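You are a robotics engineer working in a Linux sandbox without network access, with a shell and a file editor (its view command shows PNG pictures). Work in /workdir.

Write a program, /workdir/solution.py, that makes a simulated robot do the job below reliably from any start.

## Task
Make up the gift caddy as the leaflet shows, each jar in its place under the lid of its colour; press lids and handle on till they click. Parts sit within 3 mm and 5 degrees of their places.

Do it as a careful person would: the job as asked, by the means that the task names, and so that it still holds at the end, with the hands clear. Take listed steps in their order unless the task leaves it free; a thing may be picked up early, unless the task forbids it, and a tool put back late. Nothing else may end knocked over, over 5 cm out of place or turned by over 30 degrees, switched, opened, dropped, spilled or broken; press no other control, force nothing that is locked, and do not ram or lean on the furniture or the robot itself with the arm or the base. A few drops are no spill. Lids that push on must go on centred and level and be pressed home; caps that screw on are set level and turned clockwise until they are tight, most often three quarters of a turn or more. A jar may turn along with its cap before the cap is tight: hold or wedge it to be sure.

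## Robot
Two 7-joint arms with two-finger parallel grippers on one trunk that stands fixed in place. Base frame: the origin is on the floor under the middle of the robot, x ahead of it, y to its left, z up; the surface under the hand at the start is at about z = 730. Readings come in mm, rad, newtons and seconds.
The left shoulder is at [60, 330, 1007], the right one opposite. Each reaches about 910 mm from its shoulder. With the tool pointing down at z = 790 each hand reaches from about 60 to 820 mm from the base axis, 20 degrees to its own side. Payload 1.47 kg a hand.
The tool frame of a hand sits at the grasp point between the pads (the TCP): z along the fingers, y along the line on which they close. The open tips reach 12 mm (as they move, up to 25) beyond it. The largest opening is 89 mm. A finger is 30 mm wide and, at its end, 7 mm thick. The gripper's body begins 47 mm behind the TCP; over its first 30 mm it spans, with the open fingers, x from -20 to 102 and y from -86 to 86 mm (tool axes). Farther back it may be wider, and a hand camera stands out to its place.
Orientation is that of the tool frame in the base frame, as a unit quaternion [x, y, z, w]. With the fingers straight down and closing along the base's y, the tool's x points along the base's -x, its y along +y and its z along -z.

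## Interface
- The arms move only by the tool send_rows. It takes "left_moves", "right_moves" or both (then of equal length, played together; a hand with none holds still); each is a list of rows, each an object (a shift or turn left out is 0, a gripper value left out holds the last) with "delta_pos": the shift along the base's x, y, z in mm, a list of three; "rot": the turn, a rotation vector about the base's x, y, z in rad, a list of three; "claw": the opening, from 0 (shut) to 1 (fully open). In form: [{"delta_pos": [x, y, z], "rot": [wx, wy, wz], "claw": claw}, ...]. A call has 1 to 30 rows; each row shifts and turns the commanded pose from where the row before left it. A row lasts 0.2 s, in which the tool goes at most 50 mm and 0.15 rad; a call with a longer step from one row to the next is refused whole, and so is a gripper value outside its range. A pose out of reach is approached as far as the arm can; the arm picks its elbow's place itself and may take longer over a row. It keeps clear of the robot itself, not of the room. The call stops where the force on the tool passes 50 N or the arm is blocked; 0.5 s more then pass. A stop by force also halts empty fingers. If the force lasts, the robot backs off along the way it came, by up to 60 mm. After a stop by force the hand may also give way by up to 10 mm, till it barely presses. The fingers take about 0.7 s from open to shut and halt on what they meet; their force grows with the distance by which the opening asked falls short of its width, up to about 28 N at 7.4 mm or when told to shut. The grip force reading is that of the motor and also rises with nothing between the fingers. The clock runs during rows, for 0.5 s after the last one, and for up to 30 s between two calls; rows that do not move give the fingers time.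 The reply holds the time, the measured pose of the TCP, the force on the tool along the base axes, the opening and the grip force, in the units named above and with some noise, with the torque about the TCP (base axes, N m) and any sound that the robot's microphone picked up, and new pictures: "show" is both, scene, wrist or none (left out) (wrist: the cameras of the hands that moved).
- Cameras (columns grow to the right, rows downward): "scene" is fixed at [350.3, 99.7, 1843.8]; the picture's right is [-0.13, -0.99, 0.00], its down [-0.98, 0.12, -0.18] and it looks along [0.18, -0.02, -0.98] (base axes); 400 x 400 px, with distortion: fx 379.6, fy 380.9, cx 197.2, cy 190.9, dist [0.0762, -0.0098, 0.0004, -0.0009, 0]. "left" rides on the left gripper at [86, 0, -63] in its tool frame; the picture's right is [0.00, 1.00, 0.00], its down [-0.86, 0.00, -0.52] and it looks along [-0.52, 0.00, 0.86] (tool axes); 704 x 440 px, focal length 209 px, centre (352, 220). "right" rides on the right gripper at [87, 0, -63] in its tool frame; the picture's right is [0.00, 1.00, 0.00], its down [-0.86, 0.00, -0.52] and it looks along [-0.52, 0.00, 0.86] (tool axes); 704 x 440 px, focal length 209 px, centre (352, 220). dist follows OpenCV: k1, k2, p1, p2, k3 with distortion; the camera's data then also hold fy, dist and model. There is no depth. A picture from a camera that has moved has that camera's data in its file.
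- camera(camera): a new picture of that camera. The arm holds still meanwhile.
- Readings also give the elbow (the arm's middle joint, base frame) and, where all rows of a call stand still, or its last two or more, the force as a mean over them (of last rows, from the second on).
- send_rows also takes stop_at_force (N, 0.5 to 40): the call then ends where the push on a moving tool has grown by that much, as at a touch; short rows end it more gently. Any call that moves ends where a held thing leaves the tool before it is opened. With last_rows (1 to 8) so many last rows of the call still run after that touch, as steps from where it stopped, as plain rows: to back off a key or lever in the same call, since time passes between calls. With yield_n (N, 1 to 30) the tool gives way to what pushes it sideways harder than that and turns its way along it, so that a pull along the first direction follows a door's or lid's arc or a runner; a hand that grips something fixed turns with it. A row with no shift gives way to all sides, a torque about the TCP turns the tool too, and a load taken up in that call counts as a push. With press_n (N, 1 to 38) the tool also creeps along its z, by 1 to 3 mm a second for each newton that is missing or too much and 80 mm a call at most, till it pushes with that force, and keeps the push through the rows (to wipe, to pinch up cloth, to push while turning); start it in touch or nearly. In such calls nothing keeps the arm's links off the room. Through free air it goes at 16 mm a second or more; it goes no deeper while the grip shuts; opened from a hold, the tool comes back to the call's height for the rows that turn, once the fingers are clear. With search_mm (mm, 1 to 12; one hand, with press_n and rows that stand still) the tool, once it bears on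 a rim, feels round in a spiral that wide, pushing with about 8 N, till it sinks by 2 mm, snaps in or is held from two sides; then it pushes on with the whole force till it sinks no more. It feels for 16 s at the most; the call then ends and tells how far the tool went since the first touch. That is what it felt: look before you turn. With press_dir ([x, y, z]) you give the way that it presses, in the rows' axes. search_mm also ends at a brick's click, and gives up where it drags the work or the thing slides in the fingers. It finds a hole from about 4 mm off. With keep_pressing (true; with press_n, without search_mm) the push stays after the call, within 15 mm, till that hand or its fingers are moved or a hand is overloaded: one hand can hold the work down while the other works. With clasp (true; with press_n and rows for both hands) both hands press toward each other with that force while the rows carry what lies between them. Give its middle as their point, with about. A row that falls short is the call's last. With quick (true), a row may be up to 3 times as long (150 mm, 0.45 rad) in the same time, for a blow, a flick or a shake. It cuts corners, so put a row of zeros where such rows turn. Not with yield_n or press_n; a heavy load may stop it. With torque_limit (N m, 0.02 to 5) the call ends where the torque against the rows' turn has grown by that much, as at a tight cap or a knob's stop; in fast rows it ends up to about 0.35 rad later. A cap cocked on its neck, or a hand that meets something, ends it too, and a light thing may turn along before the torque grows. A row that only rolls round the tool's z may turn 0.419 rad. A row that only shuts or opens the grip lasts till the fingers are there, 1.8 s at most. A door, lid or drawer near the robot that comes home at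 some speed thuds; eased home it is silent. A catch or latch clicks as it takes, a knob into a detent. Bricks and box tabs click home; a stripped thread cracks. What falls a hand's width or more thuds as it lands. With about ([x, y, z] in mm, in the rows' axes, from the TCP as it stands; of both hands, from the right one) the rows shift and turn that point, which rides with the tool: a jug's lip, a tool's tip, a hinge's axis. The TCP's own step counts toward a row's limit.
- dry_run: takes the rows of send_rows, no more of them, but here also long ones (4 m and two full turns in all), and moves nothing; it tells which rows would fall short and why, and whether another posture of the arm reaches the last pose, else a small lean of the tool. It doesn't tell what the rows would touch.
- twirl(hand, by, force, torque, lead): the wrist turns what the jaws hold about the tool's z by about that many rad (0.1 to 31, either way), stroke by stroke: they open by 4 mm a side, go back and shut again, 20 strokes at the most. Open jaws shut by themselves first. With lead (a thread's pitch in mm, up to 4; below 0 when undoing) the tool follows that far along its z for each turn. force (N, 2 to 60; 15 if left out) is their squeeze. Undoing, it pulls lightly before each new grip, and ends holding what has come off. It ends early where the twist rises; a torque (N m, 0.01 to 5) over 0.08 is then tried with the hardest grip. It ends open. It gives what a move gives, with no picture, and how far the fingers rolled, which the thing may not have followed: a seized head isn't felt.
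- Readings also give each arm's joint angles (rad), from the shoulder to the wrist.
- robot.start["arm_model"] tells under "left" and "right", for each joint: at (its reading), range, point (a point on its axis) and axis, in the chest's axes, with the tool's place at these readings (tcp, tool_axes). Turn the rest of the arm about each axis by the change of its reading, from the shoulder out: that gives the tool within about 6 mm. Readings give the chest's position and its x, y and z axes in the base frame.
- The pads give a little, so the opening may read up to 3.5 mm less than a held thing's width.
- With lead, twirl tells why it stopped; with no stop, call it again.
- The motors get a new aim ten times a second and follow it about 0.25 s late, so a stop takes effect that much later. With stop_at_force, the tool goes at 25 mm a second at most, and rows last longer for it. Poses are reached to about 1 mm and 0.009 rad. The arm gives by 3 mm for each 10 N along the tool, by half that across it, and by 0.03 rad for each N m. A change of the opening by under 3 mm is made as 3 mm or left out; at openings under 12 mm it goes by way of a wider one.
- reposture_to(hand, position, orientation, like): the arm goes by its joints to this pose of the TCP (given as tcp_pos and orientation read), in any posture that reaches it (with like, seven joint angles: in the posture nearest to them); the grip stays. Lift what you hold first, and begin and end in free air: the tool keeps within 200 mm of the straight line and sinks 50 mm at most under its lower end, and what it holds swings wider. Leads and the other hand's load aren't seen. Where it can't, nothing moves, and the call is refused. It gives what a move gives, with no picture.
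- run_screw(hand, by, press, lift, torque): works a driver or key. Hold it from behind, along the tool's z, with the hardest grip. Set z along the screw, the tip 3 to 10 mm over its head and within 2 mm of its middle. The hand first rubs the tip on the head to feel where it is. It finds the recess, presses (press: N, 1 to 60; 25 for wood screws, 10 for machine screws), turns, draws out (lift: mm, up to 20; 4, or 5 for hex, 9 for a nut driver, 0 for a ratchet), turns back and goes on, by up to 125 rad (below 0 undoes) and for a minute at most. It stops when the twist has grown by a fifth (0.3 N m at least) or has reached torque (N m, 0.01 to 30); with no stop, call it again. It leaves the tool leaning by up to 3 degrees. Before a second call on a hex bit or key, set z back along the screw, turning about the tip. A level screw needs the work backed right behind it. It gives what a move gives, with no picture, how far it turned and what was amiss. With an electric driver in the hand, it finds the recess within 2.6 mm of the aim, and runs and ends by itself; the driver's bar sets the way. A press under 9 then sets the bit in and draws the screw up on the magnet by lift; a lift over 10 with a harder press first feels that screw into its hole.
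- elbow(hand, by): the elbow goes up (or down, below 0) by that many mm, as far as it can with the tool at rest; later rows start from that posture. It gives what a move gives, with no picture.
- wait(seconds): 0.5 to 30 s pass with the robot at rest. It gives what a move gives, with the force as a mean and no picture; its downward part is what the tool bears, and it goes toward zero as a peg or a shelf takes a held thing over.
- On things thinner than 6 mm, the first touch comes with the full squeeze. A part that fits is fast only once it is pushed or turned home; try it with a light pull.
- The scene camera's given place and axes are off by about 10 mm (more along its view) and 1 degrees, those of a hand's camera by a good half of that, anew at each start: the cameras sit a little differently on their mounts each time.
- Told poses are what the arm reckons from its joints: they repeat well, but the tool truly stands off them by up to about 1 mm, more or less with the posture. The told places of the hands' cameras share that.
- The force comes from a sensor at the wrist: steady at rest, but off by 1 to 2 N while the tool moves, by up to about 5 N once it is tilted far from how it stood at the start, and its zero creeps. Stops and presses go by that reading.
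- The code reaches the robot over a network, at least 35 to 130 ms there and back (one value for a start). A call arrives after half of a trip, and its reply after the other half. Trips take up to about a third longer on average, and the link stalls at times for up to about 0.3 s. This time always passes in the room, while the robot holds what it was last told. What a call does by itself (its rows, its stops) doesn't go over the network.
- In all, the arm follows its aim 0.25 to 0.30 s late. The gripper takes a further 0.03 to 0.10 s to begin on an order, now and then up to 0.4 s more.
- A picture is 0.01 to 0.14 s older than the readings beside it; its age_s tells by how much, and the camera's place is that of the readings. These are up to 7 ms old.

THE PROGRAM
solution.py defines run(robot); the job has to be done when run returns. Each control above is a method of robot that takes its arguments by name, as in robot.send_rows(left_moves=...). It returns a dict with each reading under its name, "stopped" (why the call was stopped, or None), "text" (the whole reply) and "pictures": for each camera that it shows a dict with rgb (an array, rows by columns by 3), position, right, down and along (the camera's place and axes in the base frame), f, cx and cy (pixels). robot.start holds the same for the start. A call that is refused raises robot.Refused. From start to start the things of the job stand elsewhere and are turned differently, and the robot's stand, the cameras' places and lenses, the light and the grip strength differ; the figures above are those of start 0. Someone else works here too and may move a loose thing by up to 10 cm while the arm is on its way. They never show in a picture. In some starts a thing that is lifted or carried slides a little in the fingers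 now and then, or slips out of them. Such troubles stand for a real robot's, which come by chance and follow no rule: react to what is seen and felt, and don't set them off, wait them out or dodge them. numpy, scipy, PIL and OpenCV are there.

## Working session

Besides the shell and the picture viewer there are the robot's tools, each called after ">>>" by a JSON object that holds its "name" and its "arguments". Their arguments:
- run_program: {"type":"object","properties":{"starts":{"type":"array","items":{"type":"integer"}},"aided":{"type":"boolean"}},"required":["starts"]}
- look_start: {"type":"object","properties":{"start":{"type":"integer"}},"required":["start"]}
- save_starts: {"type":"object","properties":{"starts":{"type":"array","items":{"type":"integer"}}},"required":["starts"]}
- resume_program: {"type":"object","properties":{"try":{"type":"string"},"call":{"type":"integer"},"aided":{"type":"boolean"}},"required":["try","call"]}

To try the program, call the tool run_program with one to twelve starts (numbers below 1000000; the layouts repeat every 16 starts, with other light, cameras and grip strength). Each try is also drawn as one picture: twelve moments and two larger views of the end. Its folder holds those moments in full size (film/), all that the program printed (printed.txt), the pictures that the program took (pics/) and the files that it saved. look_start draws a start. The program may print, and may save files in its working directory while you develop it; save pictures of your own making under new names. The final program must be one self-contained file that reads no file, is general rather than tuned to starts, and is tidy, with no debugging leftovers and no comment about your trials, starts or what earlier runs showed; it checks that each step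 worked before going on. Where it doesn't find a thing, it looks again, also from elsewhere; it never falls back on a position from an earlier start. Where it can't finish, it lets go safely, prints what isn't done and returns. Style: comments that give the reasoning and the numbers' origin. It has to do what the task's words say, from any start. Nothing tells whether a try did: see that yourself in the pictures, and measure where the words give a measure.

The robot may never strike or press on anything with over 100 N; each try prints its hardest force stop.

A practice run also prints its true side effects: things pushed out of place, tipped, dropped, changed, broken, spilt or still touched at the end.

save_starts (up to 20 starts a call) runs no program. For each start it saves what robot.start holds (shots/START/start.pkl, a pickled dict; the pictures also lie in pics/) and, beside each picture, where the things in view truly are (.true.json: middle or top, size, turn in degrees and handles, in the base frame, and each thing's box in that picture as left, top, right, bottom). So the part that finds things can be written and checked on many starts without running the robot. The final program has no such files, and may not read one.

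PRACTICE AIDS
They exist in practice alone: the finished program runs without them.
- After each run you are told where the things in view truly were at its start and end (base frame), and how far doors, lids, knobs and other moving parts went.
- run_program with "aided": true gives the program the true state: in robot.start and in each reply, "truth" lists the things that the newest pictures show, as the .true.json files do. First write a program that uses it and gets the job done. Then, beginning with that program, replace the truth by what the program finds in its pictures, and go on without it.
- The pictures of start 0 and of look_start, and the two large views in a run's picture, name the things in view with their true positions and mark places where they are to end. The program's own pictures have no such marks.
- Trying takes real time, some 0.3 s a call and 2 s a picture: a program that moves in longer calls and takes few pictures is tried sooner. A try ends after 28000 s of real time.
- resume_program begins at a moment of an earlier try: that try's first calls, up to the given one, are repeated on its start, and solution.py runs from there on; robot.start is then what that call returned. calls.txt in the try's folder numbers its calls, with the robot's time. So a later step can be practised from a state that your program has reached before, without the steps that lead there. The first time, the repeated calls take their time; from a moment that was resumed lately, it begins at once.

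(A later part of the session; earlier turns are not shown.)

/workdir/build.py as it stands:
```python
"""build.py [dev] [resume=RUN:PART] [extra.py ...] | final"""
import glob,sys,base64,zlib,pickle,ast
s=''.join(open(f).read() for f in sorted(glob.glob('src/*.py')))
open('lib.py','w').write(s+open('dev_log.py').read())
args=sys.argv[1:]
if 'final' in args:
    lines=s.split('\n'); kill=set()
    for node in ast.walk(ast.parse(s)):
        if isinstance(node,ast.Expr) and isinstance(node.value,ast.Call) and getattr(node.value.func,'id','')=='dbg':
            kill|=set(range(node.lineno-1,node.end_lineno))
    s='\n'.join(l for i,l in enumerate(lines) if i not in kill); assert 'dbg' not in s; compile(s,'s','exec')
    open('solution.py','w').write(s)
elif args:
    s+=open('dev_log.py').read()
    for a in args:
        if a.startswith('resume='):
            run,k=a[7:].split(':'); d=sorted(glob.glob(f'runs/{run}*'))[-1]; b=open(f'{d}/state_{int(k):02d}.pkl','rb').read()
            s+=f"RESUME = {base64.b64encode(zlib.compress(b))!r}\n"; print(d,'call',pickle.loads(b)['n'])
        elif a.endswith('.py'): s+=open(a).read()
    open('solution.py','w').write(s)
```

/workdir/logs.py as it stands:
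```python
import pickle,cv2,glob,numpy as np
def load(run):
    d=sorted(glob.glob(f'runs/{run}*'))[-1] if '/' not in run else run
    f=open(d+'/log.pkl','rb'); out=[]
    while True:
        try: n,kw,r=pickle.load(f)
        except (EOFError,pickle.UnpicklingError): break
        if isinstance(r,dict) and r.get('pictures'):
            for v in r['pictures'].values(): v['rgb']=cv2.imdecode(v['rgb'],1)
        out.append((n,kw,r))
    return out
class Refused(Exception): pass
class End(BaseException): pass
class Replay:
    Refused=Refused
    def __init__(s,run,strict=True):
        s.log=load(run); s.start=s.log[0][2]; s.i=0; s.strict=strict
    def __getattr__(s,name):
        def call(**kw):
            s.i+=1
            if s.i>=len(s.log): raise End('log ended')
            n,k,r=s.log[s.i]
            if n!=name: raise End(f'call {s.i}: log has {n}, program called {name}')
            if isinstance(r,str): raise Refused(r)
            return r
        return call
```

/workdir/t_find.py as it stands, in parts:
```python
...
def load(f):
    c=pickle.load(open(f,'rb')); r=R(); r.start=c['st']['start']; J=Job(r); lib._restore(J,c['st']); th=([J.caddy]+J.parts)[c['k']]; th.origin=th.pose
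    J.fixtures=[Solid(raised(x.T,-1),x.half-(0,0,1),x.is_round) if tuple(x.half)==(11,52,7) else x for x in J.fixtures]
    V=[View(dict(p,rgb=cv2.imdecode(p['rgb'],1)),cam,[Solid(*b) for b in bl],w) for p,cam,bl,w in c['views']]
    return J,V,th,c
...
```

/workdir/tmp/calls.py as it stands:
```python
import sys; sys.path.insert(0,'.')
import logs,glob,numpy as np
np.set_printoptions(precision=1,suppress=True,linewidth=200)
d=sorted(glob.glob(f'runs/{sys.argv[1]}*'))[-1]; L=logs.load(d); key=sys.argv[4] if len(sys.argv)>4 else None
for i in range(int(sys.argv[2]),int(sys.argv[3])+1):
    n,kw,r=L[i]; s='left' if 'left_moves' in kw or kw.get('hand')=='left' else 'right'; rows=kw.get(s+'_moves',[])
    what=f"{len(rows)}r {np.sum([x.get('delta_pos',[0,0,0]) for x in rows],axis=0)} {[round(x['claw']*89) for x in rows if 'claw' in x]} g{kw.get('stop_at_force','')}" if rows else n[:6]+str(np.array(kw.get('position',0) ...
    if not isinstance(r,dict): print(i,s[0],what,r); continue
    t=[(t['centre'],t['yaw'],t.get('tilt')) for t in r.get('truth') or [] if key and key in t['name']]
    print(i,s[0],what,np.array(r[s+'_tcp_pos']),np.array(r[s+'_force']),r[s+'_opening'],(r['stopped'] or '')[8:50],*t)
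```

```bash
cd /workdir && cat > tmp/ctrace.py <<'EOF'
import sys,pickle,glob,numpy as np
np.set_printoptions(precision=1,suppress=True)
d=glob.glob(f'runs/{sys.argv[1]}*')[-1]; key=sys.argv[2]
f=open(d+'/log.pkl','rb'); n=0; last=None
while True:
    try: name,kw,r=pickle.load(f)
    except EOFError: break
    if isinstance(r,dict) and r.get('truth') and r.get('pictures'):
        for t in r['truth']:
            if key in t['name']:
                c=np.array(t['centre'])
                if last is None or np.linalg.norm(c-last)>1.5: print(n,name,r['t'],t['name'],c,t.get('turn') or t.get('yaw')); last=c
                ln=n
    n+=1
EOF
python tmp/ctrace.py 030_start30 caddy; python tmp/calls.py 030_start30 42 90 'left' 2>&1 | cut -c1-200 | head -60; cat runs/030_start30/printed.txt | tail
```

```text
0 start 0.0 gift caddy [733. 122. 753.] -105.0
69 send_rows 175.9 gift caddy [752.  99. 753.] -108.0
126 send_rows 328.7 gift caddy [752.  97. 753.] -108.0
189 send_rows 506.8 gift caddy [750.  97. 753.] -108.0
225 send_rows 581.6 gift caddy [748.  98. 753.] -108.0
42 l 2r [0 0 0] [] g [701.9 110.6 858.8] [-0.6 -0.1 -0.3] 28.9 
43 l repost[513.6 131.2 941.6] [513.5 131.2 941.4] [-0.1 -0.2 -0.3] 28.9 
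44 l 1r [0 0 0] [89] g [514.  131.1 941.9] [-0.1 -0.3 -0.4] 88.5 
45 l 2r [0 0 0] [] g [514.  131.1 941.9] [-0.1 -0.1 -0.1] 88.5 
46 l repost[579.8 257.4 886.1] [580.1 257.2 886.5] [-0.1  0.  -0.2] 88.5 
47 l 2r [0 0 0] [] g [580.2 257.1 886.6] [-0.4 -0.2 -0.2] 88.5 
48 l repost[465.6  -3.  886.1] [465.8  -2.8 885.7] [-0.4  0.2  0. ] 88.5 
49 l 2r [0 0 0] [] g [465.7  -2.9 885.7] [-0.2  0.2  0.1] 88.5 
50 l 1r [0 0 0] [78] g [465.7  -2.9 885.7] [-0.4  0.2  0.2] 77.5 
51 l repost[572.2 291.8 839.1] [572.7 292.4 838.4] [-0.2  0.  -0.2] 77.5 
52 l 2r [0 0 0] [] g [572.7 291.9 838.5] [-0.1 -0.1  0.1] 77.5 
53 l 9r [  0.5  -0.  -44.4] [] g4 [572.8 291.9 794.8] [-0.2  0.1  0.1] 77.5 
54 l 1r [0 0 0] [0] g [572.6 291.8 795. ] [ 0.1 -0.3  2.3] 54.0 
55 l 5r [-23.2   8.2  30. ] [] g [549.1 300.3 824.6] [ 0.   0.2 -0.4] 54.0 
56 l 11r [  0.3  -0.3 -31.1] [] g4 [549.2 300.1 795. ] [-1.  -0.3  2.4] 54.0 
57 l 1r [0 0 0] [64] g [549.3 300.4 794. ] [-0.4  0.2 -0.4] 63.5 
58 l 3r [-0.   0.1 45. ] [] g [549.8 300.3 838.8] [-0.2  0.5 -0.3] 63.5 
59 l 2r [0 0 0] [] g [549.9 300.3 838.4] [-0.3  0.3  0. ] 63.5 
60 l 1r [0 0 0] [0] g [549.9 300.3 838.5] [-0.3  0.2 -0.1] 0.0 
61 l 2r [ 0.  0. 15.] [] g [549.1 300.3 853.3] [ 0.  -0.1  0.2] 0.0 
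62 l repost[632.3  86.8 853.5] [631.8  86.4 853.3] [-0.2 -0.2  0. ] 0.0 
63 l 2r [  0.5   0.4 -13.8] [] g [633.1  87.8 840.5] [ 0.  -0.2  0.2] 0.0 
64 l 15r [ -0.8  -1.  -68. ] [] g3 [632.6  86.7 793.4] [-0.2  0.1  0.6] 0.0 in row 12 (left hand): the force on the to
65 l 16r [ 4.6 49.8  0. ] [] g [637.3 133.5 793.4] [-0.6 -2.   5. ] 0.0 
66 l 3r [-0.  0. 45.] [] g [637.  135.3 833.9] [ 0.2  0.1 -0.1] 0.0 
67 l repost[514.6 185.7 937.6] [513.9 185.6 937.2] [ 0.   0.1 -0.1] 0.0 
68 l 1r [0 0 0] [89] g [514.8 185.7 937.8] [ 0.   0.  -0.2] 88.9 
69 l 2r [0 0 0] [] g [514.8 185.7 937.8] [ 0.1 -0.1 -0.1] 88.9 
70 l repost[567.1 318.1 882.1] [567.  318.8 882. ] [-0.2 -0.1 -0.3] 88.9 
71 l 2r [0 0 0] [] g [566.9 318.4 882. ] [-0.1  0.  -0.2] 88.9 
72 l 2r [ 0.  0. 15.] [] g [567.1 319.1 896.9] [-0.1  0.4 -0.7] 88.9 
73 l repost[481.   47.2 897. ] [480.6  47.2 897.3] [-0.2  0.  -0.3] 88.9 
74 l 2r [  0.4  -0.  -15.2] [] g [481.5  46.9 881.4] [ 0.1  0.2 -0.1] 88.9 
75 l 2r [0 0 0] [] g [481.4  46.9 881.6] [ 0.1  0.3 -0.2] 88.9 
76 l 1r [0 0 0] [28] g [481.4  47.4 881.6] [-0.3  0.2  0. ] 27.7 
77 l repost[643.8 201.1 824.8] [644.5 201.  824.7] [-0.6 -0.1 -0.1] 27.7 
78 l 2r [ -0.7   0.1 -14.9] [] g [642.9 201.8 810.1] [-0.6 -0.1  0.5] 27.7 
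79 l 2r [0 0 0] [] g [642.8 201.9 810. ] [-0.4  0.1  0. ] 27.7 
80 l 10r [  1.   -0.5 -45.2] [] g4 [643.7 201.1 764.4] [-0.2  0.   0.2] 27.7 
81 l 1r [0 0 0] [0] g [643.7 201.1 764.3] [-0.4  0.  -0.2] 4.2 
82 l 3r [-0.  0. 15.] [] g20 [643.5 201.  780. ] [-0.2 -0.1 -0.2] 4.2 
83 l 9r [105.8 -25.6  58.3] [] g [749.7 175.4 837.8] [-0.2  0.2 -0.2] 4.2 
84 l 2r [0 0 0] [] g [749.7 175.3 838.1] [-0.3  0.4 -0.2] 4.2 
85 r repost[568.4 155.3 826.1] [567.5 156.6 825.2] [-0.2  0.1 -0.4] 88.9 
86 r 2r [0 0 0] [] g [568.2 154.9 825.8] [-0.1 -0.1 -0.6] 88.9 
87 r 3r [ 0.  0. 50.] [] g [568.3 154.7 875.9] [ 0.2 -0.1 -0.5] 88.9 
88 r repost[593.5  27.5 897.9] [593.5  27.6 898. ] [ 0.1  0.  -0.2] 88.9 
89 r 2r [0 0 0] [] g [593.9  27.5 897.9] [ 0.   0.  -0.3] 88.9 
90 r repost[549.8  92.6 876.3] [550.1  92.3 876.3] [ 0.3  0.  -0.4] 88.9 
259 t637 cpu 148
```

```bash
cd /workdir && python build.py dev && grep -c "" solution.py && grep -n "DROP" solution.py | head -3; cat ev.py | head -60
```

```text
2433
"""ev.py RUN...: deviations (caddy frame) of the end state from end_truth.pkl"""
import glob,sys,pickle,numpy as np,os
CELLS = dict(red=(36, 72), yellow=(36, 0), green=(36, -72), pink=(-36, 72), blue=(-36, 0), orange=(-36, -72))
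def devs(T):
    c=[t for t in T if t['name']=='gift caddy']
    if not c: return None
    c=c[0]; items=[]
    a=np.radians(c['yaw']+90); R=np.array([[np.cos(a),-np.sin(a)],[np.sin(a),np.cos(a)]]); o=np.array(c['centre'][:2])+R@(4,0)
    for t in T:
        n=t['name']; p=(np.array(t['centre'][:2])-o)@R; z=t['centre'][2]
        if 'long' in n: w=(0,0,756)
        elif 'short' in n: w=(0,36*np.sign(p[1]),756)
        elif 'lid' in n: w=(*CELLS[n.split()[0]],803)
        elif 'jar' in n: w=(*CELLS[n.split()[0]],771)
        elif 'card' in n: w=(-78.5,0,768)
        elif 'handle' in n: w=(0,0,z)
        else: continue
        items.append((n[:3]+n.split()[-1][0],np.array(w,float),np.r_[p,z]-w))
    # the told yaw is rounded to a degree: refine it from the parts
    A=[(w,d) for n,w,d in items if np.linalg.norm(d)<6]
    if len(A)>4:
        k=np.clip(sum(w[0]*d[1]-w[1]*d[0] for w,d in A)/sum(w[0]**2+w[1]**2 for w,d in A),-.009,.009)
        items=[(n,w,d-k*np.array([-w[1],w[0],0])) for n,w,d in items]
    return [(n,d) for n,w,d in items]
if __name__=='__main__':
  np.set_printoptions(precision=1,suppress=True)
  for d in sorted(sum((glob.glob(f'runs/{p}*') for p in sys.argv[1:]),[])):
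    if not os.path.exists(d+'/end_truth.pkl'): continue
    D=devs(pickle.load(open(d+'/end_truth.pkl','rb')))
    if D is None: print(d[5:],'no caddy'); continue
    bad=[(n,x) for n,x in D if np.linalg.norm(x)>1.9 or abs(x[2])>1.4]
    print(d[5:],len(D),' '.join(f'{n}{x}' for n,x in bad[:5]),'...'*(len(bad)>5))
```

>>> {"name": "run_program", "arguments": {"starts": [38,39,40,41,42,43,44,45], "aided": true}}

```text
start 38: the program ran to its end; ended at 731 s after 386 calls; force stops 0; side effects: none; picture: runs/031_start38/film.png
truly, at the start (base frame, mm): gift caddy middle [735.0, 73.0, 753.0], turned -101.0 degrees; long divider middle [590.0, 80.0, 754.0], turned -90.0 degrees; short divider middle [510.0, 80.0, 754.0], turned -90.0 degrees; short divider middle [550.0, 80.0, 754.0], turned -90.0 degrees; red cracker jar middle [744.0, 431.0, 765.0], turned 136.0 degrees; yellow cracker jar middle [444.0, 419.0, 765.0], turned -30.0 degrees; green cracker jar middle [928.0, 368.0, 765.0], turned -70.0 degrees; pink cracker jar middle [446.0, 277.0, 765.0], turned 62.0 degrees; blue cracker jar middle [684.0, 289.0, 765.0], turned -120.0 degrees; orange cracker jar middle [538.0, 451.0, 765.0], turned -163.0 degrees; gift card middle [810.0, 325.0, 768.0], turned -90.0 degrees; red jar lid middle [723.0, -157.0, 737.0], turned 45.0 degrees; yellow jar lid middle [359.0, -149.0, 737.0], turned -102.0 degrees; green jar lid middle [381.0, 89.0, 737.0], turned -79.0 degrees; pink jar lid middle [499.0, -214.0, 737.0], turned 156.0 degrees; blue jar lid middle [593.0, -172.0, 737.0], turned 49.0 degrees
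truly, at the end (base frame, mm): gift caddy middle [731.0, 70.0, 753.0], turned -102.0 degrees; long divider middle [735.0, 70.0, 756.0], turned -101.0 degrees; short divider middle [728.0, 34.0, 756.0], turned -11.0 degrees; short divider middle [742.0, 104.0, 756.0], turned -12.0 degrees; red cracker jar middle [785.0, 131.0, 771.0], turned 123.0 degrees; yellow cracker jar middle [771.0, 62.0, 771.0], turned -75.0 degrees; green cracker jar middle [758.0, -8.0, 771.0], turned -56.0 degrees; pink cracker jar middle [714.0, 147.0, 771.0], turned 62.0 degrees; blue cracker jar middle [702.0, 77.0, 771.0], turned -180.0 degrees; orange cracker jar middle [686.0, 6.0, 771.0], turned 122.0 degrees; gift card middle [658.0, 85.0, 768.0], turned -101.0 degrees; red jar lid middle [785.0, 131.0, 803.0], turned 46.0 degrees; yellow jar lid middle [771.0, 62.0, 803.0], turned -103.0 degrees; green jar lid middle [758.0, -8.0, 803.0], turned -94.0 degrees; pink jar lid middle [714.0, 147.0, 803.0], turned 140.0 degrees; blue jar lid middle [702.0, 77.0, 803.0], turned 35.0 degrees
386 t731 cpu 65

start 39: the program ran to its end; ended at 686 s after 360 calls; force stops 0; side effects: none; picture: runs/031_start39/film.png
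truly, at the start (base frame, mm): gift caddy middle [700.0, 83.0, 753.0], turned -96.0 degrees; long divider middle [590.0, 80.0, 754.0], turned -90.0 degrees; short divider middle [510.0, 80.0, 754.0], turned -90.0 degrees; short divider middle [550.0, 80.0, 754.0], turned -90.0 degrees; red cracker jar middle [864.0, 458.0, 765.0], turned 160.0 degrees; yellow cracker jar middle [541.0, 260.0, 765.0], turned -174.0 degrees; green cracker jar middle [680.0, 339.0, 765.0], turned -125.0 degrees; pink cracker jar middle [400.0, 126.0, 765.0], turned 169.0 degrees; blue cracker jar middle [571.0, 351.0, 765.0], turned -151.0 degrees; orange cracker jar middle [454.0, 290.0, 765.0], turned 171.0 degrees; gift card middle [810.0, 325.0, 768.0], turned -90.0 degrees; red jar lid middle [399.0, -79.0, 737.0], turned -95.0 degrees; yellow jar lid middle [457.0, -198.0, 737.0], turned 22.0 degrees; green jar lid middle [505.0, -98.0, 737.0], turned 51.0 degrees; pink jar lid middle [806.0, -129.0, 737.0], turned 115.0 degrees; blue jar lid middle [716.0, -106.0, 737.0], turned -94.0 degrees
truly, at the end (base frame, mm): gift caddy middle [697.0, 86.0, 753.0], turned -96.0 degrees; long divider middle [701.0, 85.0, 756.0], turned -96.0 degrees; short divider middle [698.0, 50.0, 756.0], turned -5.0 degrees; short divider middle [705.0, 122.0, 756.0], turned -6.0 degrees; red cracker jar middle [744.0, 154.0, 771.0], turned 129.0 degrees; yellow cracker jar middle [737.0, 82.0, 771.0], turned 156.0 degrees; green cracker jar middle [731.0, 10.0, 771.0], turned -169.0 degrees; pink cracker jar middle [672.0, 162.0, 771.0], turned -176.0 degrees; blue cracker jar middle [666.0, 89.0, 771.0], turned 163.0 degrees; orange cracker jar middle [658.0, 18.0, 771.0], turned 139.0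 degrees; gift card middle [622.0, 94.0, 768.0], turned -95.0 degrees; red jar lid middle [744.0, 154.0, 803.0], turned -66.0 degrees; yellow jar lid middle [737.0, 82.0, 803.0], turned 21.0 degrees; green jar lid middle [731.0, 10.0, 803.0], turned 65.0 degrees; pink jar lid middle [672.0, 162.0, 803.0], turned 145.0 degrees; blue jar lid middle [666.0, 89.0, 803.0], turned -94.0 degrees
360 t686 cpu 71

start 40: the program ran to its end; ended at 720 s after 366 calls; force stops 0; side effects: none; picture: runs/031_start40/film.png
truly, at the start (base frame, mm): gift caddy middle [734.0, 100.0, 753.0], turned -92.0 degrees; long divider middle [590.0, 80.0, 754.0], turned -90.0 degrees; short divider middle [510.0, 80.0, 754.0], turned -90.0 degrees; short divider middle [550.0, 80.0, 754.0], turned -90.0 degrees; red cracker jar middle [889.0, 402.0, 765.0], turned -137.0 degrees; yellow cracker jar middle [399.0, 158.0, 765.0], turned 164.0 degrees; green cracker jar middle [631.0, 436.0, 765.0], turned -26.0 degrees; pink cracker jar middle [572.0, 254.0, 765.0], turned 169.0 degrees; blue cracker jar middle [461.0, 344.0, 765.0], turned 160.0 degrees; orange cracker jar middle [680.0, 310.0, 765.0], turned -126.0 degrees; gift card middle [810.0, 325.0, 768.0], turned -90.0 degrees; red jar lid middle [517.0, -90.0, 737.0], turned 31.0 degrees; yellow jar lid middle [636.0, -184.0, 737.0], turned -102.0 degrees; green jar lid middle [721.0, -169.0, 737.0], turned 91.0 degrees; pink jar lid middle [395.0, 27.0, 737.0], turned -55.0 degrees; blue jar lid middle [817.0, -145.0, 737.0], turned 59.0 degrees
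truly, at the end (base frame, mm): gift caddy middle [731.0, 101.0, 753.0], turned -92.0 degrees; long divider middle [735.0, 100.0, 756.0], turned -92.0 degrees; short divider middle [735.0, 65.0, 756.0], turned -2.0 degrees; short divider middle [737.0, 136.0, 756.0], turned -2.0 degrees; red cracker jar middle [774.0, 171.0, 771.0], turned -150.0 degrees; yellow cracker jar middle [771.0, 100.0, 771.0], turned 165.0 degrees; green cracker jar middle [769.0, 28.0, 771.0], turned -85.0 degrees; pink cracker jar middle [702.0, 174.0, 771.0], turned 169.0 degrees; blue cracker jar middle [699.0, 102.0, 771.0], turned 114.0 degrees; orange cracker jar middle [697.0, 29.0, 771.0], turned -171.0 degrees; gift card middle [656.0, 102.0, 768.0], turned -92.0 degrees; red jar lid middle [774.0, 171.0, 803.0], turned 31.0 degrees; yellow jar lid middle [771.0, 100.0, 803.0], turned -101.0 degrees; green jar lid middle [769.0, 28.0, 803.0], turned 107.0 degrees; pink jar lid middle [702.0, 174.0, 803.0], turned -55.0 degrees; blue jar lid middle [699.0, 102.0, 803.0], turned 89.0 degrees
366 t720 cpu 67

start 41: the program ran to its end; ended at 708 s after 363 calls; force stops 0; side effects: none; picture: runs/031_start41/film.png
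truly, at the start (base frame, mm): gift caddy middle [737.0, 179.0, 753.0], turned -97.0 degrees; long divider middle [590.0, 180.0, 754.0], turned -90.0 degrees; short divider middle [510.0, 180.0, 754.0], turned -90.0 degrees; short divider middle [550.0, 180.0, 754.0], turned -90.0 degrees; red cracker jar middle [397.0, 261.0, 765.0], turned 0.0 degrees; yellow cracker jar middle [710.0, 534.0, 765.0], turned 124.0 degrees; green cracker jar middle [859.0, 511.0, 765.0], turned 79.0 degrees; pink cracker jar middle [577.0, 481.0, 765.0], turned 89.0 degrees; blue cracker jar middle [520.0, 363.0, 765.0], turned -21.0 degrees; orange cracker jar middle [689.0, 382.0, 765.0], turned -6.0 degrees; gift card middle [810.0, 425.0, 768.0], turned -90.0 degrees; red jar lid middle [563.0, -35.0, 737.0], turned 126.0 degrees; yellow jar lid middle [827.0, -58.0, 737.0], turned 18.0 degrees; green jar lid middle [537.0, 58.0, 737.0], turned -107.0 degrees; pink jar lid middle [370.0, 106.0, 737.0], turned 13.0 degrees; blue jar lid middle [695.0, -25.0, 737.0], turned -94.0 degrees
truly, at the end (base frame, mm): gift caddy middle [734.0, 183.0, 753.0], turned -97.0 degrees; long divider middle [739.0, 182.0, 756.0], turned -97.0 degrees; short divider middle [734.0, 147.0, 756.0], turned -7.0 degrees; short divider middle [743.0, 218.0, 756.0], turned -8.0 degrees; red cracker jar middle [782.0, 249.0, 771.0], turned 29.0 degrees; yellow cracker jar middle [774.0, 178.0, 771.0], turned 65.0 degrees; green cracker jar middle [765.0, 106.0, 771.0], turned 94.0 degrees; pink cracker jar middle [711.0, 259.0, 771.0], turned 73.0 degrees; blue cracker jar middle [702.0, 188.0, 771.0], turned -66.0 degrees; orange cracker jar middle [694.0, 115.0, 771.0], turned -52.0 degrees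; gift card middle [661.0, 193.0, 768.0], turned -97.0 degrees; red jar lid middle [782.0, 249.0, 803.0], turned 141.0 degrees; yellow jar lid middle [774.0, 178.0, 803.0], turned 79.0 degrees; green jar lid middle [765.0, 106.0, 803.0], turned -107.0 degrees; pink jar lid middle [711.0, 259.0, 803.0], turned 12.0 degrees; blue jar lid middle [702.0, 188.0, 803.0], turned -95.0 degrees
363 t708 cpu 73

start 42: the program ran to its end; ended at 838 s after 406 calls; force stops 0; side effects: none; picture: runs/031_start42/film.png
truly, at the start (base frame, mm): gift caddy middle [716.0, 80.0, 753.0], turned -90.0 degrees; long divider middle [590.0, 80.0, 754.0], turned -90.0 degrees; short divider middle [510.0, 80.0, 754.0], turned -90.0 degrees; short divider middle [550.0, 80.0, 754.0], turned -90.0 degrees; red cracker jar middle [738.0, 269.0, 765.0], turned -142.0 degrees; yellow cracker jar middle [705.0, 433.0, 765.0], turned -54.0 degrees; green cracker jar middle [882.0, 439.0, 765.0], turned 31.0 degrees; pink cracker jar middle [548.0, 372.0, 765.0], turned 120.0 degrees; blue cracker jar middle [451.0, 433.0, 765.0], turned 26.0 degrees; orange cracker jar middle [382.0, 155.0, 765.0], turned 13.0 degrees; gift card middle [810.0, 325.0, 768.0], turned -90.0 degrees; red jar lid middle [407.0, -86.0, 737.0], turned -165.0 degrees; yellow jar lid middle [753.0, -155.0, 737.0], turned 104.0 degrees; green jar lid middle [434.0, 6.0, 737.0], turned -84.0 degrees; pink jar lid middle [655.0, -119.0, 737.0], turned -88.0 degrees; blue jar lid middle [555.0, -162.0, 737.0], turned -159.0 degrees
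truly, at the end (base frame, mm): gift caddy middle [713.0, 83.0, 753.0], turned -90.0 degrees; long divider middle [718.0, 83.0, 756.0], turned -90.0 degrees; short divider middle [718.0, 47.0, 756.0], turned 0.0 degrees; short divider middle [718.0, 119.0, 756.0], turned -1.0 degrees; red cracker jar middle [755.0, 154.0, 771.0], turned -142.0 degrees; yellow cracker jar middle [753.0, 83.0, 771.0], turned -100.0 degrees; green cracker jar middle [753.0, 10.0, 771.0], turned 30.0 degrees; pink cracker jar middle [682.0, 155.0, 771.0], turned 106.0 degrees; blue cracker jar middle [681.0, 83.0, 771.0], turned -34.0 degrees; orange cracker jar middle [681.0, 12.0, 771.0], turned -3.0 degrees; gift card middle [638.0, 83.0, 768.0], turned -90.0 degrees; red jar lid middle [755.0, 154.0, 803.0], turned -166.0 degrees; yellow jar lid middle [753.0, 83.0, 803.0], turned 76.0 degrees; green jar lid middle [753.0, 10.0, 803.0], turned -85.0 degrees; pink jar lid middle [682.0, 155.0, 803.0], turned -87.0 degrees; blue jar lid middle [681.0, 83.0, 803.0], turned -157.0 degrees
406 t838 cpu 92

start 43: the program ran to its end; ended at 758 s after 388 calls; force stops 0; side effects: none; picture: runs/031_start43/film.png
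truly, at the start (base frame, mm): gift caddy middle [725.0, 120.0, 753.0], turned -80.0 degrees; long divider middle [590.0, 130.0, 754.0], turned -90.0 degrees; short divider middle [510.0, 130.0, 754.0], turned -90.0 degrees; short divider middle [550.0, 130.0, 754.0], turned -90.0 degrees; red cracker jar middle [553.0, 287.0, 765.0], turned 68.0 degrees; yellow cracker jar middle [423.0, 244.0, 765.0], turned 3.0 degrees; green cracker jar middle [787.0, 517.0, 765.0], turned 150.0 degrees; pink cracker jar middle [604.0, 466.0, 765.0], turned 106.0 degrees; blue cracker jar middle [562.0, 382.0, 765.0], turned -111.0 degrees; orange cracker jar middle [382.0, 350.0, 765.0], turned -29.0 degrees; gift card middle [810.0, 375.0, 768.0], turned -90.0 degrees; red jar lid middle [561.0, -161.0, 737.0], turned -93.0 degrees; yellow jar lid middle [564.0, -70.0, 737.0], turned 153.0 degrees; green jar lid middle [378.0, -108.0, 737.0], turned -171.0 degrees; pink jar lid middle [419.0, 106.0, 737.0], turned 166.0 degrees; blue jar lid middle [843.0, -91.0, 737.0], turned 175.0 degrees
truly, at the end (base frame, mm): gift caddy middle [707.0, 126.0, 753.0], turned -98.0 degrees; long divider middle [712.0, 125.0, 756.0], turned -98.0 degrees; short divider middle [707.0, 89.0, 756.0], turned -8.0 degrees; short divider middle [717.0, 160.0, 756.0], turned -8.0 degrees; red cracker jar middle [758.0, 191.0, 771.0], turned 67.0 degrees; yellow cracker jar middle [747.0, 120.0, 771.0], turned -27.0 degrees; green cracker jar middle [736.0, 50.0, 771.0], turned 135.0 degrees; pink cracker jar middle [686.0, 201.0, 771.0], turned 76.0 degrees; blue cracker jar middle [677.0, 131.0, 771.0], turned -96.0 degrees; orange cracker jar middle [666.0, 59.0, 771.0], turned -75.0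 degrees; gift card middle [634.0, 136.0, 768.0], turned -98.0 degrees; red jar lid middle [758.0, 191.0, 803.0], turned -80.0 degrees; yellow jar lid middle [747.0, 120.0, 803.0], turned 138.0 degrees; green jar lid middle [736.0, 50.0, 803.0], turned -171.0 degrees; pink jar lid middle [686.0, 201.0, 803.0], turned -179.0 degrees; blue jar lid middle [677.0, 131.0, 803.0], turned -156.0 degrees
388 t758 cpu 92

start 44: the program ran to its end; ended at 718 s after 354 calls; force stops 0; side effects: none; picture: runs/031_start44/film.png
truly, at the start (base frame, mm): gift caddy middle [733.0, 85.0, 753.0], turned -96.0 degrees; long divider middle [590.0, 80.0, 754.0], turned -90.0 degrees; short divider middle [510.0, 80.0, 754.0], turned -90.0 degrees; short divider middle [550.0, 80.0, 754.0], turned -90.0 degrees; red cracker jar middle [712.0, 303.0, 765.0], turned -167.0 degrees; yellow cracker jar middle [450.0, 312.0, 765.0], turned -145.0 degrees; green cracker jar middle [784.0, 411.0, 765.0], turned 126.0 degrees; pink cracker jar middle [530.0, 210.0, 765.0], turned 67.0 degrees; blue cracker jar middle [574.0, 298.0, 765.0], turned -85.0 degrees; orange cracker jar middle [621.0, 405.0, 765.0], turned -119.0 degrees; gift card middle [810.0, 325.0, 768.0], turned -90.0 degrees; red jar lid middle [372.0, 31.0, 737.0], turned 52.0 degrees; yellow jar lid middle [737.0, -133.0, 737.0], turned 112.0 degrees; green jar lid middle [563.0, -89.0, 737.0], turned -108.0 degrees; pink jar lid middle [433.0, -116.0, 737.0], turned -53.0 degrees; blue jar lid middle [645.0, -146.0, 737.0], turned -91.0 degrees
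truly, at the end (base frame, mm): gift caddy middle [730.0, 87.0, 753.0], turned -97.0 degrees; long divider middle [735.0, 86.0, 756.0], turned -96.0 degrees; short divider middle [731.0, 51.0, 756.0], turned -6.0 degrees; short divider middle [738.0, 122.0, 756.0], turned -7.0 degrees; red cracker jar middle [778.0, 155.0, 771.0], turned 179.0 degrees; yellow cracker jar middle [770.0, 83.0, 771.0], turned -175.0 degrees; green cracker jar middle [763.0, 11.0, 771.0], turned 96.0 degrees; pink cracker jar middle [707.0, 162.0, 771.0], turned 66.0 degrees; blue cracker jar middle [700.0, 90.0, 771.0], turned -129.0 degrees; orange cracker jar middle [691.0, 19.0, 771.0], turned -164.0 degrees; gift card middle [657.0, 95.0, 768.0], turned -97.0 degrees; red jar lid middle [778.0, 155.0, 803.0], turned 82.0 degrees; yellow jar lid middle [770.0, 83.0, 803.0], turned 127.0 degrees; green jar lid middle [763.0, 11.0, 803.0], turned -108.0 degrees; pink jar lid middle [707.0, 162.0, 803.0], turned -53.0 degrees; blue jar lid middle [700.0, 90.0, 803.0], turned -91.0 degrees
354 t718 cpu 83

start 45: the program ran to its end; ended at 779 s after 401 calls; force stops 0; side effects: none; picture: runs/031_start45/film.png
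truly, at the start (base frame, mm): gift caddy middle [738.0, 155.0, 753.0], turned -97.0 degrees; long divider middle [590.0, 130.0, 754.0], turned -90.0 degrees; short divider middle [510.0, 130.0, 754.0], turned -90.0 degrees; short divider middle [550.0, 130.0, 754.0], turned -90.0 degrees; red cracker jar middle [746.0, 390.0, 765.0], turned -150.0 degrees; yellow cracker jar middle [653.0, 509.0, 765.0], turned -56.0 degrees; green cracker jar middle [893.0, 452.0, 765.0], turned 14.0 degrees; pink cracker jar middle [495.0, 449.0, 765.0], turned 44.0 degrees; blue cracker jar middle [657.0, 350.0, 765.0], turned 74.0 degrees; orange cracker jar middle [452.0, 248.0, 765.0], turned -175.0 degrees; gift card middle [810.0, 375.0, 768.0], turned -90.0 degrees; red jar lid middle [717.0, -40.0, 737.0], turned 14.0 degrees; yellow jar lid middle [783.0, -158.0, 737.0], turned 165.0 degrees; green jar lid middle [612.0, -153.0, 737.0], turned -109.0 degrees; pink jar lid middle [386.0, -52.0, 737.0], turned 114.0 degrees; blue jar lid middle [600.0, -311.0, 737.0], turned -88.0 degrees
truly, at the end (base frame, mm): gift caddy middle [736.0, 158.0, 753.0], turned -97.0 degrees; long divider middle [740.0, 157.0, 756.0], turned -97.0 degrees; short divider middle [736.0, 121.0, 756.0], turned -7.0 degrees; short divider middle [745.0, 193.0, 756.0], turned -8.0 degrees; red cracker jar middle [784.0, 224.0, 771.0], turned -149.0 degrees; yellow cracker jar middle [775.0, 151.0, 771.0], turned -56.0 degrees; green cracker jar middle [766.0, 82.0, 771.0], turned 15.0 degrees; pink cracker jar middle [713.0, 233.0, 771.0], turned 28.0 degrees; blue cracker jar middle [704.0, 161.0, 771.0], turned 30.0 degrees; orange cracker jar middle [696.0, 90.0, 771.0], turned 154.0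 degrees; gift card middle [661.0, 167.0, 768.0], turned -97.0 degrees; red jar lid middle [784.0, 224.0, 803.0], turned 43.0 degrees; yellow jar lid middle [775.0, 151.0, 803.0], turned -151.0 degrees; green jar lid middle [766.0, 82.0, 803.0], turned -79.0 degrees; pink jar lid middle [713.0, 233.0, 803.0], turned 112.0 degrees; blue jar lid middle [704.0, 161.0, 803.0], turned -9.0 degrees
401 t779 cpu 71
```

```bash
cd /workdir && python tl.py 031; python ev.py 031
```

```text
031_start38 352:slid; 375:slid | 386 t731 cpu 65
031_start39  | 360 t686 cpu 71
031_start40 276:blue lid caught on jar's rim | 366 t720 cpu 67
031_start41 275:aside orange | 363 t708 cpu 73
031_start42 205:yellow lid moved; F0(746,-93); 231:yellow lid caught on jar's rim | 406 t838 cpu 92
031_start43 
  305:SLIP orange lid; F0(620,-103) | 388 t758 cpu 92
031_start44  | 354 t718 cpu 83
031_start45 277:aside blue l | 401 t779 cpu 71
031_start38 15 grej[2. 1. 0.] bluj[2.2 1.1 0. ] grel[2. 1. 0.] blul[2.2 1.1 0. ] 
031_start39 15  
031_start40 15  
031_start41 15  
031_start42 15  
031_start43 15  
031_start44 15  
031_start45 15 yelj[-0.4 -2.1  0. ] yell[-0.4 -2.1  0. ] 
```

```bash
cd /workdir && cat src/10_geometry.py src/20_kinematics.py src/30_solids.py src/35_kit.py
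```

```text
import contextlib
import dataclasses
import functools
import itertools

import cv2
import numpy as np
from scipy import fft
from scipy.optimize import least_squares, linear_sum_assignment
from scipy.spatial.transform import Rotation

X, Y, UP = np.eye(3)
inverse = np.linalg.inv


# ---------------------------------------------------------------- poses (4 x 4, mm and degrees)

def pose(place=(0, 0, 0), axes=np.eye(3)):
    T = np.eye(4)
    T[:3, :3], T[:3, 3] = axes, place
    return T


def spin(axis, degrees):
    return Rotation.from_rotvec(np.radians(degrees) * np.asarray(axis, float)).as_matrix()


def standing(x, y, z, yaw=0.0):
    return pose((x, y, z), spin(UP, yaw))


def shifted(T, by):
    return pose(T[:3, 3] + by, T[:3, :3])


def raised(T, by):
    return shifted(T, by * UP)


def backed(T, by):
    """A tool's pose drawn back between its pads: straight up if they stand upright, and the more
    along the fingers the flatter they lie."""
    up = UP - T[2, 1] * T[:3, 1]
    return shifted(T, by * unit(up - (1 - np.linalg.norm(up)) * T[:3, 2]))


def swung(axis, degrees, pivot):
    """A turn about an axis through the pivot."""
    R = spin(axis, degrees)
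    return pose(pivot - R @ pivot, R)


def carry(T, points):
    """Points moved by T; columns beyond the third ride along unchanged."""
    points = np.array(points, float)
    points[..., :3] = points[..., :3] @ T[:3, :3].T + T[:3, 3]
    return points


def turn_between(A, B):
    """The rotation vector (base axes, rad) that takes A's axes to B's."""
    return Rotation.from_matrix(B[:3, :3] @ A[:3, :3].T).as_rotvec()


def between(A, B, share):
    turn = Rotation.from_rotvec(share * turn_between(A, B)).as_matrix()
    return pose(A[:3, 3] + share * (B[:3, 3] - A[:3, 3]), turn @ A[:3, :3])


def steps_between(A, B, length):
    """How many steps lead from A to B if each goes at most that many mm, or 3 mrad for each mm."""
    return int(max(np.linalg.norm(B[:3, 3] - A[:3, 3]), np.linalg.norm(turn_between(A, B)) / 0.003) / length) + 1


def yaw_of(T):
    return np.degrees(np.arctan2(T[1, 0], T[0, 0]))


def tilt_of(T):
    """By how many degrees the z axis is off the upright."""
    return np.degrees(np.arccos(np.clip(T[2, 2], -1, 1)))


def wrapped(degrees):
    return (degrees + 180) % 360 - 180


def unit(v):
    return v / (np.linalg.norm(v, axis=-1, keepdims=True) + 1e-12)


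def tool_axes(yaw, tilt, roll=0):
    """Fingers down with the camera toward yaw; tilt leans the tips that way, roll sideways."""
    return spin(UP, yaw) @ spin(Y, -tilt) @ spin(X, 180 + roll)


# ---------------------------------------------------------------- arm kinematics

class Linkage:
    """The joints of one arm, from the model that the robot tells at the start."""

    def __init__(self, start, side):
        model = start["arm_model"][side]
        chest = pose(start["chest position"], np.array(start["chest axes"]).T)
        self.zero, self.limits = np.array(model["at"]), np.array(model["range"])
        self.points = carry(chest, model["point"])
        self.axes = unit(np.array(model["axis"]) @ chest[:3, :3].T)
        self.tool = chest @ pose(model["tcp"], np.array(model["tool_axes"]).T)
        self.shoulder = self.points[0]
        # The wrist joint sits behind the TCP and to one side of the tool's axis.
        wrist = carry(inverse(self.tool), self.points[5])
        self.wrist_back, self.wrist_aside = -wrist[2], np.hypot(wrist[0], wrist[1])
        # How far to the left the elbow may go; until the room is known, no farther than the shoulders.
        self.leftmost = abs(self.shoulder[1]) - 5

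    def forward(self, q):
        """The tool's pose, and a point and the direction of each joint's axis."""
        turns = Rotation.from_rotvec(self.axes * (q - self.zero)[:, None]).as_matrix()
        R, t = np.eye(3), np.zeros(3)
        points, axes = np.empty((7, 3)), np.empty((7, 3))
        for i, turn in enumerate(turns):
            points[i], axes[i] = R @ self.points[i] + t, R @ self.axes[i]
            R = R @ turn
            t = points[i] - R @ self.points[i]
        return pose(t, R) @ self.tool, points, axes

    def stretch(self, T):
        """The least distance from shoulder to wrist joint with which the tool takes this pose."""
        out = T[:3, 3] - self.wrist_back * T[:3, 2] - self.shoulder
        along = out @ T[:3, 2]
        return np.hypot(along, np.linalg.norm(out - along * T[:3, 2]) - self.wrist_aside)

    def follow(self, q, goal, elbow_normal=None):
        """Joints for goal by least joint motion from q, as the robot follows rows; None if there
        are none. With elbow_normal the elbow is also brought into the plane across that."""
        for _ in range(40):
            T, points, axes = self.forward(q)
            # Lengths in metres, so that they weigh about as much as the angles.
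            J = np.vstack([np.cross(axes, T[:3, 3] - points).T / 1000, axes.T])
            miss = np.r_[(goal[:3, 3] - T[:3, 3]) / 1000, turn_between(T, goal)]
            arrived = np.linalg.norm(miss) < 5e-4
            if elbow_normal is not None:
                swing = np.cross(axes, points[3] - points) @ elbow_normal * (np.arange(7) < 3)
                J = np.vstack([J, swing / 1000])
                miss = np.r_[miss, (self.shoulder - points[3]) @ elbow_normal / 1000]
            if arrived and np.linalg.norm(miss) < 2e-3:
                inside = (q > self.limits[:, 0] + 0.05) & (q < self.limits[:, 1] - 0.05)
                return q if inside.all() else None
            step = J.T @ np.linalg.solve(J @ J.T + 1e-5 * np.eye(len(J)), miss)
            q = q + step * min(1, 0.4 / np.abs(step).max())
        return None

    def postures(self, goal):
        """Joints for goal with the elbow up, and then with it leaning more and more to the right,
        away from the wall along the table's left side."""
        out = goal[:3, 3] - self.wrist_back * goal[:3, 2] - self.shoulder
        bearing = np.degrees(np.arctan2(out[1], out[0]))
        roll = wrapped(np.degrees(np.arctan2(goal[0, 1], -goal[1, 1])) - bearing)
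        sense = np.sign(self.axes[0, 2])
        guess = np.array([sense * np.radians(bearing), 0.4, 0, 1.8, 0, 1.0, -sense * np.radians(roll)])
        for lean in (0, 8, 16, 26, 38):
            q = self.follow(guess, goal, spin(unit(out), lean) @ unit(np.cross(UP, out)))
            # If it leans, it leans well over: from a nearly upright upper arm it would swing wildly.
            if q is not None and self.forward(q)[1][3, 1] < self.leftmost and (lean == 0 or abs(q[1]) > 0.55):
                if abs(q[2]) > np.pi / 2:
                    # Half a turn of joints 1 and 3 with joint 2 mirrored is the same posture, off the limits.
                    q[:3] = q[0] - np.pi * np.sign(q[0]), -q[1], q[2] - np.pi * np.sign(q[2])
                yield q

    def leaned(self, q, degrees):
        """The tool's pose and the joints after the whole arm has rolled to the right about its shoulder."""
        T, points, _ = self.forward(q)
        roll = swung(X, degrees, self.shoulder)
        normal = unit(np.cross(points[3] - self.shoulder, points[5] - self.shoulder))
        return roll @ T, self.follow(q, roll @ T, roll[:3, :3] @ normal)


# ---------------------------------------------------------------- solids and shapes

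class Solid:
    """A box, or a cylinder along its own z, given by its pose and half sizes."""

    def __init__(self, T, half, is_round=False):
        self.T, self.half, self.is_round = T, np.array(half, float), is_round
        self.reach = np.linalg.norm(half)

    def placed(self, T):
        return Solid(T @ self.T, self.half, self.is_round)

    def distance(self, points):
        """How far each point lies outside (below 0: inside)."""
        p = np.abs((points - self.T[:3, 3]) @ self.T[:3, :3])
        if self.is_round:
            over = np.c_[np.hypot(p[:, 0], p[:, 1]), p[:, 2]] - self.half[1:]
        else:
            over = p - self.half
        return np.linalg.norm(np.maximum(over, 0), axis=1) + np.minimum(over.max(axis=1), 0)

    def entry(self, eye, points, grow=0.0):
        """After what share of the way from the eye to each point the solid, grown by some mm, is
        met; 1 if it isn't."""
        half = self.half + grow
        start = (eye - self.T[:3, 3]) @ self.T[:3, :3]
        way = (points - eye) @ self.T[:3, :3] + 1e-9
        a, b = (-half - start) / way, (half - start) / way
        enter, leave = np.minimum(a, b), np.maximum(a, b)
        if self.is_round:
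            speed = (way[:, :2] ** 2).sum(axis=1)
            nearest = -(way[:, :2] @ start[:2]) / speed
            inside = nearest ** 2 - (start[:2] @ start[:2] - half[0] ** 2) / speed
            chord = np.where(inside > 0, np.sqrt(np.abs(inside)), -1.0)
            enter[:, 0], leave[:, 0] = nearest - chord, nearest + chord
        enter = enter.max(axis=1).clip(0, 1)
        return np.where(enter < leave.min(axis=1), enter, 1)

    def hides(self, eye, points, grow=0.0):
        return self.entry(eye, points, grow) < 1

    def stretched(self, points):
        """Points of the cube from -1 to 1, taken to their places on the solid."""
        if self.is_round:
            points = np.c_[unit(points[:, :2]) * np.abs(points[:, :2]).max(axis=1, keepdims=True), points[:, 2]]
        return carry(self.T, points * self.half)

    def skin(self, spacing):
        """Points all over the surface, its edges included."""
        grid = np.array(list(itertools.product(*[np.linspace(-1, 1, int(2 * h / spacing) + 2) for h in self.half])))
        return self.stretched(grid[np.abs(grid).max(axis=1) == 1])

    def coat(self, spacing, axes=(0, 1, 2)):
        """The faces across the given axes, in patches: rows of a patch's middle and of the way
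        that it faces, which is as long as its area."""
        rows = []
        for axis, sign in itertools.product(axes, (1, -1)):
            counts = np.where(np.arange(3) == axis, 1, np.ceil(2 * self.half / spacing)).astype(int)
            cells = (2 * np.array(list(np.ndindex(*counts))) + 1) / counts - 1
            cells[:, axis] = sign
            facing = unit(cells * ((1, 1, 0) if self.is_round and axis < 2 else np.arange(3) == axis))
            area = np.prod(2 * self.half / counts) / (2 * self.half[axis]) * (np.pi / 4 if self.is_round else 1)
            rows.append(np.c_[self.stretched(cells), area * facing @ self.T[:3, :3].T])
        return np.vstack(rows)


def clearance(skin, solids, enough=30.0):
    """The least gap, up to `enough`, between solids and a body given as rows of point and radius."""
    points, radii = skin[:, :3], skin[:, 3]
    middle = points.mean(axis=0)
    extent = (np.linalg.norm(points - middle, axis=1) + radii).max() + enough
    near = [solid for solid in solids if np.linalg.norm(solid.T[:3, 3] - middle) < extent + solid.reach]
    return min([(solid.distance(points) - radii).min() for solid in near] + [enough])


def box(x, y, z):
    """A box by its (low, high) along each axis."""
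    bounds = np.array([x, y, z], float)
    return Solid(pose(bounds.mean(axis=1)), np.abs(bounds[:, 1] - bounds[:, 0]) / 2)


def cylinder(radius, low, high):
    return tube(radius, (0, 0, low), (0, 0, high))


def tube(radius, a, b):
    """A cylinder from point a to point b."""
    way = np.subtract(b, a, dtype=float)
    axes = Rotation.align_vectors([way], [UP])[0].as_matrix()
    return Solid(pose(a + way / 2, axes), (radius, radius, np.linalg.norm(way) / 2), True)


def ring(count):
    """Cosines and sines of angles spread evenly round a circle."""
    angles = np.linspace(0, 2 * np.pi, count, endpoint=False)
    return np.c_[np.cos(angles), np.sin(angles)]


# An edge is a table with a row every few mm: a point, the direction of the edge there, and a
# radius. With a radius the row stands for the outline of a rod round that line, which lies
# elsewhere for each viewpoint; the radius's sign tells the side.

def line(*corners, spacing=3.0):
    rows = []
    for a, b in zip(np.array(corners[:-1], float), np.array(corners[1:], float)):
        count = max(1, int(np.linalg.norm(b - a) / spacing))
        rows += [np.r_[a + (b - a) * (i + 0.5) / count, unit(b - a), 0] for i in range(count)]
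    return np.array(rows)


def rectangle(x, y, z, spacing=3.0):
    return line(*[(x[i], y[j], z) for i, j in ((0, 0), (1, 0), (1, 1), (0, 1), (0, 0))], spacing=spacing)


def circle(radius, z, x=0.0, y=0.0, spacing=3.0):
    count = int(2 * np.pi * radius / spacing)
    return np.array([(x + radius * c, y + radius * s, z, -s, c, 0, 0) for c, s in ring(count)])


def rod(radius, *corners):
    axis = line(*corners)[:, :6]
    return np.vstack([np.c_[axis, np.full(len(axis), side * radius)] for side in (1, -1)])


class Shape:
    """What a kind of thing fills (solids), which edges it shows, and what of it can't be seen
    through (all of it, unless told), in its own frame."""

    def __init__(self, solids, edges, opaque=None):
        self.solids, self.edges, self.opaque = solids, np.vstack(edges), opaque or solids

    def skin(self):
        """Rows of a point on its surface and a radius of 0."""
        return np.pad(np.vstack([solid.skin(12) for solid in self.solids]), ((0, 0), (0, 1)))

    def middle(self):
        return self.skin[:, :3].mean(axis=0)

    def __add__(self, other):
        return Shape(self.solids + other.solids, [self.edges, other.edges])

    def moved(self, T):
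        edges = np.c_[carry(T, self.edges[:, :3]), self.edges[:, 3:6] @ T[:3, :3].T, self.edges[:, 6]]
        return Shape(self.at(T), [edges], [solid.placed(T) for solid in self.opaque])

    def at(self, T):
        return [solid.placed(T) for solid in self.solids]

    def resting(self, axes, height=0):
        """The pose with these axes in which its middle is over the origin, its lowest point at that height."""
        points = self.skin[:, :3] @ axes.T
        low, high = points.min(axis=0), points.max(axis=0)
        return pose((*-(low + high)[:2] / 2, height - low[2]), axes)


# ---------------------------------------------------------------- the kit
# Each thing's frame has its origin in the middle of its underside, z up. Flat parts and the handle
# run along their x. The caddy's x points away from its card pocket. Sizes are measured on the parts.

TABLE = 730.0
STAND_FLOOR = 4.0       # dividers, card and handle wait in stands, this far above the table


def plate(length, thick, height, notches=(), from_top=True, printed=()):
    """A flat part on edge; each notch is 5 mm wide and reaches half way through its height."""
    a, b = length / 2, thick / 2
    ends = [-a] + [x + side * 2.5 for x in notches for side in (-1, 1)] + [a]
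    cut, whole = (height, 0) if from_top else (0, height)
    edges = [line((x, -b, z), (x, b, z), spacing=1) for x in (-a, a) for z in (0, height)]
    for y in (-b, b):
        edges += [line((-a, y, cut), (-a, y, whole), (a, y, whole), (a, y, cut))]
        edges += [line((x0, y, cut), (x1, y, cut)) for x0, x1 in zip(ends[::2], ends[1::2])]
        edges += [line((x, y, cut), (x, y, height / 2)) for x in ends[1:-1]]
    return Shape([box((-a, a), (-b, b), (0, height))], edges + list(printed))


def block(x, y, z):
    """A box with all its edges."""
    posts = [line((i, j, z[0]), (i, j, z[1])) for i in x for j in y]
    return Shape([box(x, y, z)], posts + [rectangle(x, y, level) for level in z])


LONG_DIVIDER = plate(210, 4, 40, (-36, 36))
SHORT_DIVIDER = plate(138, 4, 40, (0,), from_top=False)
RACK_POSTS = 12.0
RACK = Shape([box((-65, 65), (-55, 55), (-STAND_FLOOR, 0))]
             + [box((s * 40, s * 62), (-52, 52), (0, RACK_POSTS)) for s in (1, -1)], [rectangle((-65, 65), (-55, 55), -2)])
RACK_SLOTS = (LONG_DIVIDER, pose((0, 40, 0))), (SHORT_DIVIDER, pose()), (SHORT_DIVIDER, pose((0, -40, 0)))
CARD = plate(70, 3, 68)                         # printed on its -y face
CARD_STAND = block((-30, 30), (-12, 12), (-STAND_FLOOR, 14.5))

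FLOOR, RIM = 6.0, 46.0                          # heights of the caddy's floor and of its walls
SOCKET_Y, SOCKET_TOP = 123.0, 40.0
POCKET_FLOOR, POCKET_TOP = 4.0, 20.0
CADDY = Shape(
    [box((-76, 76), (-112, 112), (0, FLOOR))]
    + [box((s * 70, s * 76), (-112, 112), (0, RIM)) for s in (1, -1)]
    + [box((-76, 76), (s * 106, s * 112), (0, RIM)) for s in (1, -1)]
    + [box((-11, 11), (s * 112, s * 134), (0, SOCKET_TOP)) for s in (1, -1)]
    + [box((-84, -81), (-40, 40), (0, POCKET_TOP))],
    [rectangle((-76, 76), (-112, 112), RIM), rectangle((-70, 70), (-106, 106), RIM),
     rectangle((-76, 76), (-112, 112), 0, spacing=6)]
    + [line((x, y, 0), (x, y, RIM)) for x in (-76, 76) for y in (-112, 112)]
    + [line((-11, s * 112, SOCKET_TOP), (-11, s * 134, SOCKET_TOP), (11, s * 134, SOCKET_TOP),
            (11, s * 112, SOCKET_TOP)) for s in (1, -1)]
    + [circle(5.8, SOCKET_TOP, y=s * SOCKET_Y) for s in (1, -1)])

JAR_RADIUS, JAR_HEIGHT = 27.2, 70.0
BAND = (31.0, 56.5)                             # the coloured label round the clear jar
LYING_JAR = Shape([cylinder(JAR_RADIUS, 0, 58), cylinder(24.3, 58, JAR_HEIGHT)],
                  [circle(JAR_RADIUS, z) for z in BAND] + [rod(JAR_RADIUS, (0, 0, BAND[0]), (0, 0, BAND[1]))],
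                  [cylinder(JAR_RADIUS, BAND[0], BAND[1] - 0.5)])
# Its clear rim and foot show only from above.
JAR, UPTURNED_JAR = (Shape(LYING_JAR.solids, [LYING_JAR.edges, circle(radius, z, spacing=2)], LYING_JAR.opaque)
                     for radius, z in ((24.3, JAR_HEIGHT), (27, 0)))
CRACKERS = cylinder(16, 57, 58).coat(4, [2])    # where its filling is seen from above, either way up

# A lid is 58 by 14 mm; its edges are rounded, so its outline lies a little inside that.
LID_HEIGHT = 14.0
LID = Shape([cylinder(28.2, 0, 13)], [circle(28.8, 12.8, spacing=2), circle(28.3, 0)])

BAR = 135.5                                     # height of the handle's grip


def bow(bend=34.5, wire=4.8):
    """The handle's two bent rods, each from a foot up and over to the grip."""
    arc = [(SOCKET_Y - bend + bend * np.cos(a), 0, BAR - bend + bend * np.sin(a)) for a in np.linspace(0, np.pi / 2, 5)]
    half = np.array([(SOCKET_Y, 0, 0), *arc, (43, 0, BAR)])
    sides = half, half * (-1, 1, 1)
    solids = [tube(wire, a, b) for side in sides for a, b in zip(side, side[1:])]
    edges = [rod(wire, *side) for side in sides] + [circle(wire, 0, x=side[0, 0], spacing=1.5) for side in sides]
    return Shape(solids, edges)


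HANDLE = bow() + block((-43, 43), (-7.7, 7.7), (BAR - 7.7, BAR + 7.7))
HANDLE_STAND = Shape(
    [box((-140, 140), (-15, 15), (-STAND_FLOOR, 0))] + [tube(12, (x, 0, 0), (x, 0, 35.5)) for x in (-123, 123)],
    [rectangle((-140, 140), (-15, 15), -2)] + [circle(11.8, 35.5, x=x) for x in (-123, 123)])

# The leaflet's board stands in its frame's x-z plane and leans back with it.
LEAFLET = Shape([box((-213, 213), (-3, 8), (0, 480))], [line((-210, 0, 300), (-210, 0, 4), (210, 0, 4), (210, 0, 300))])
```

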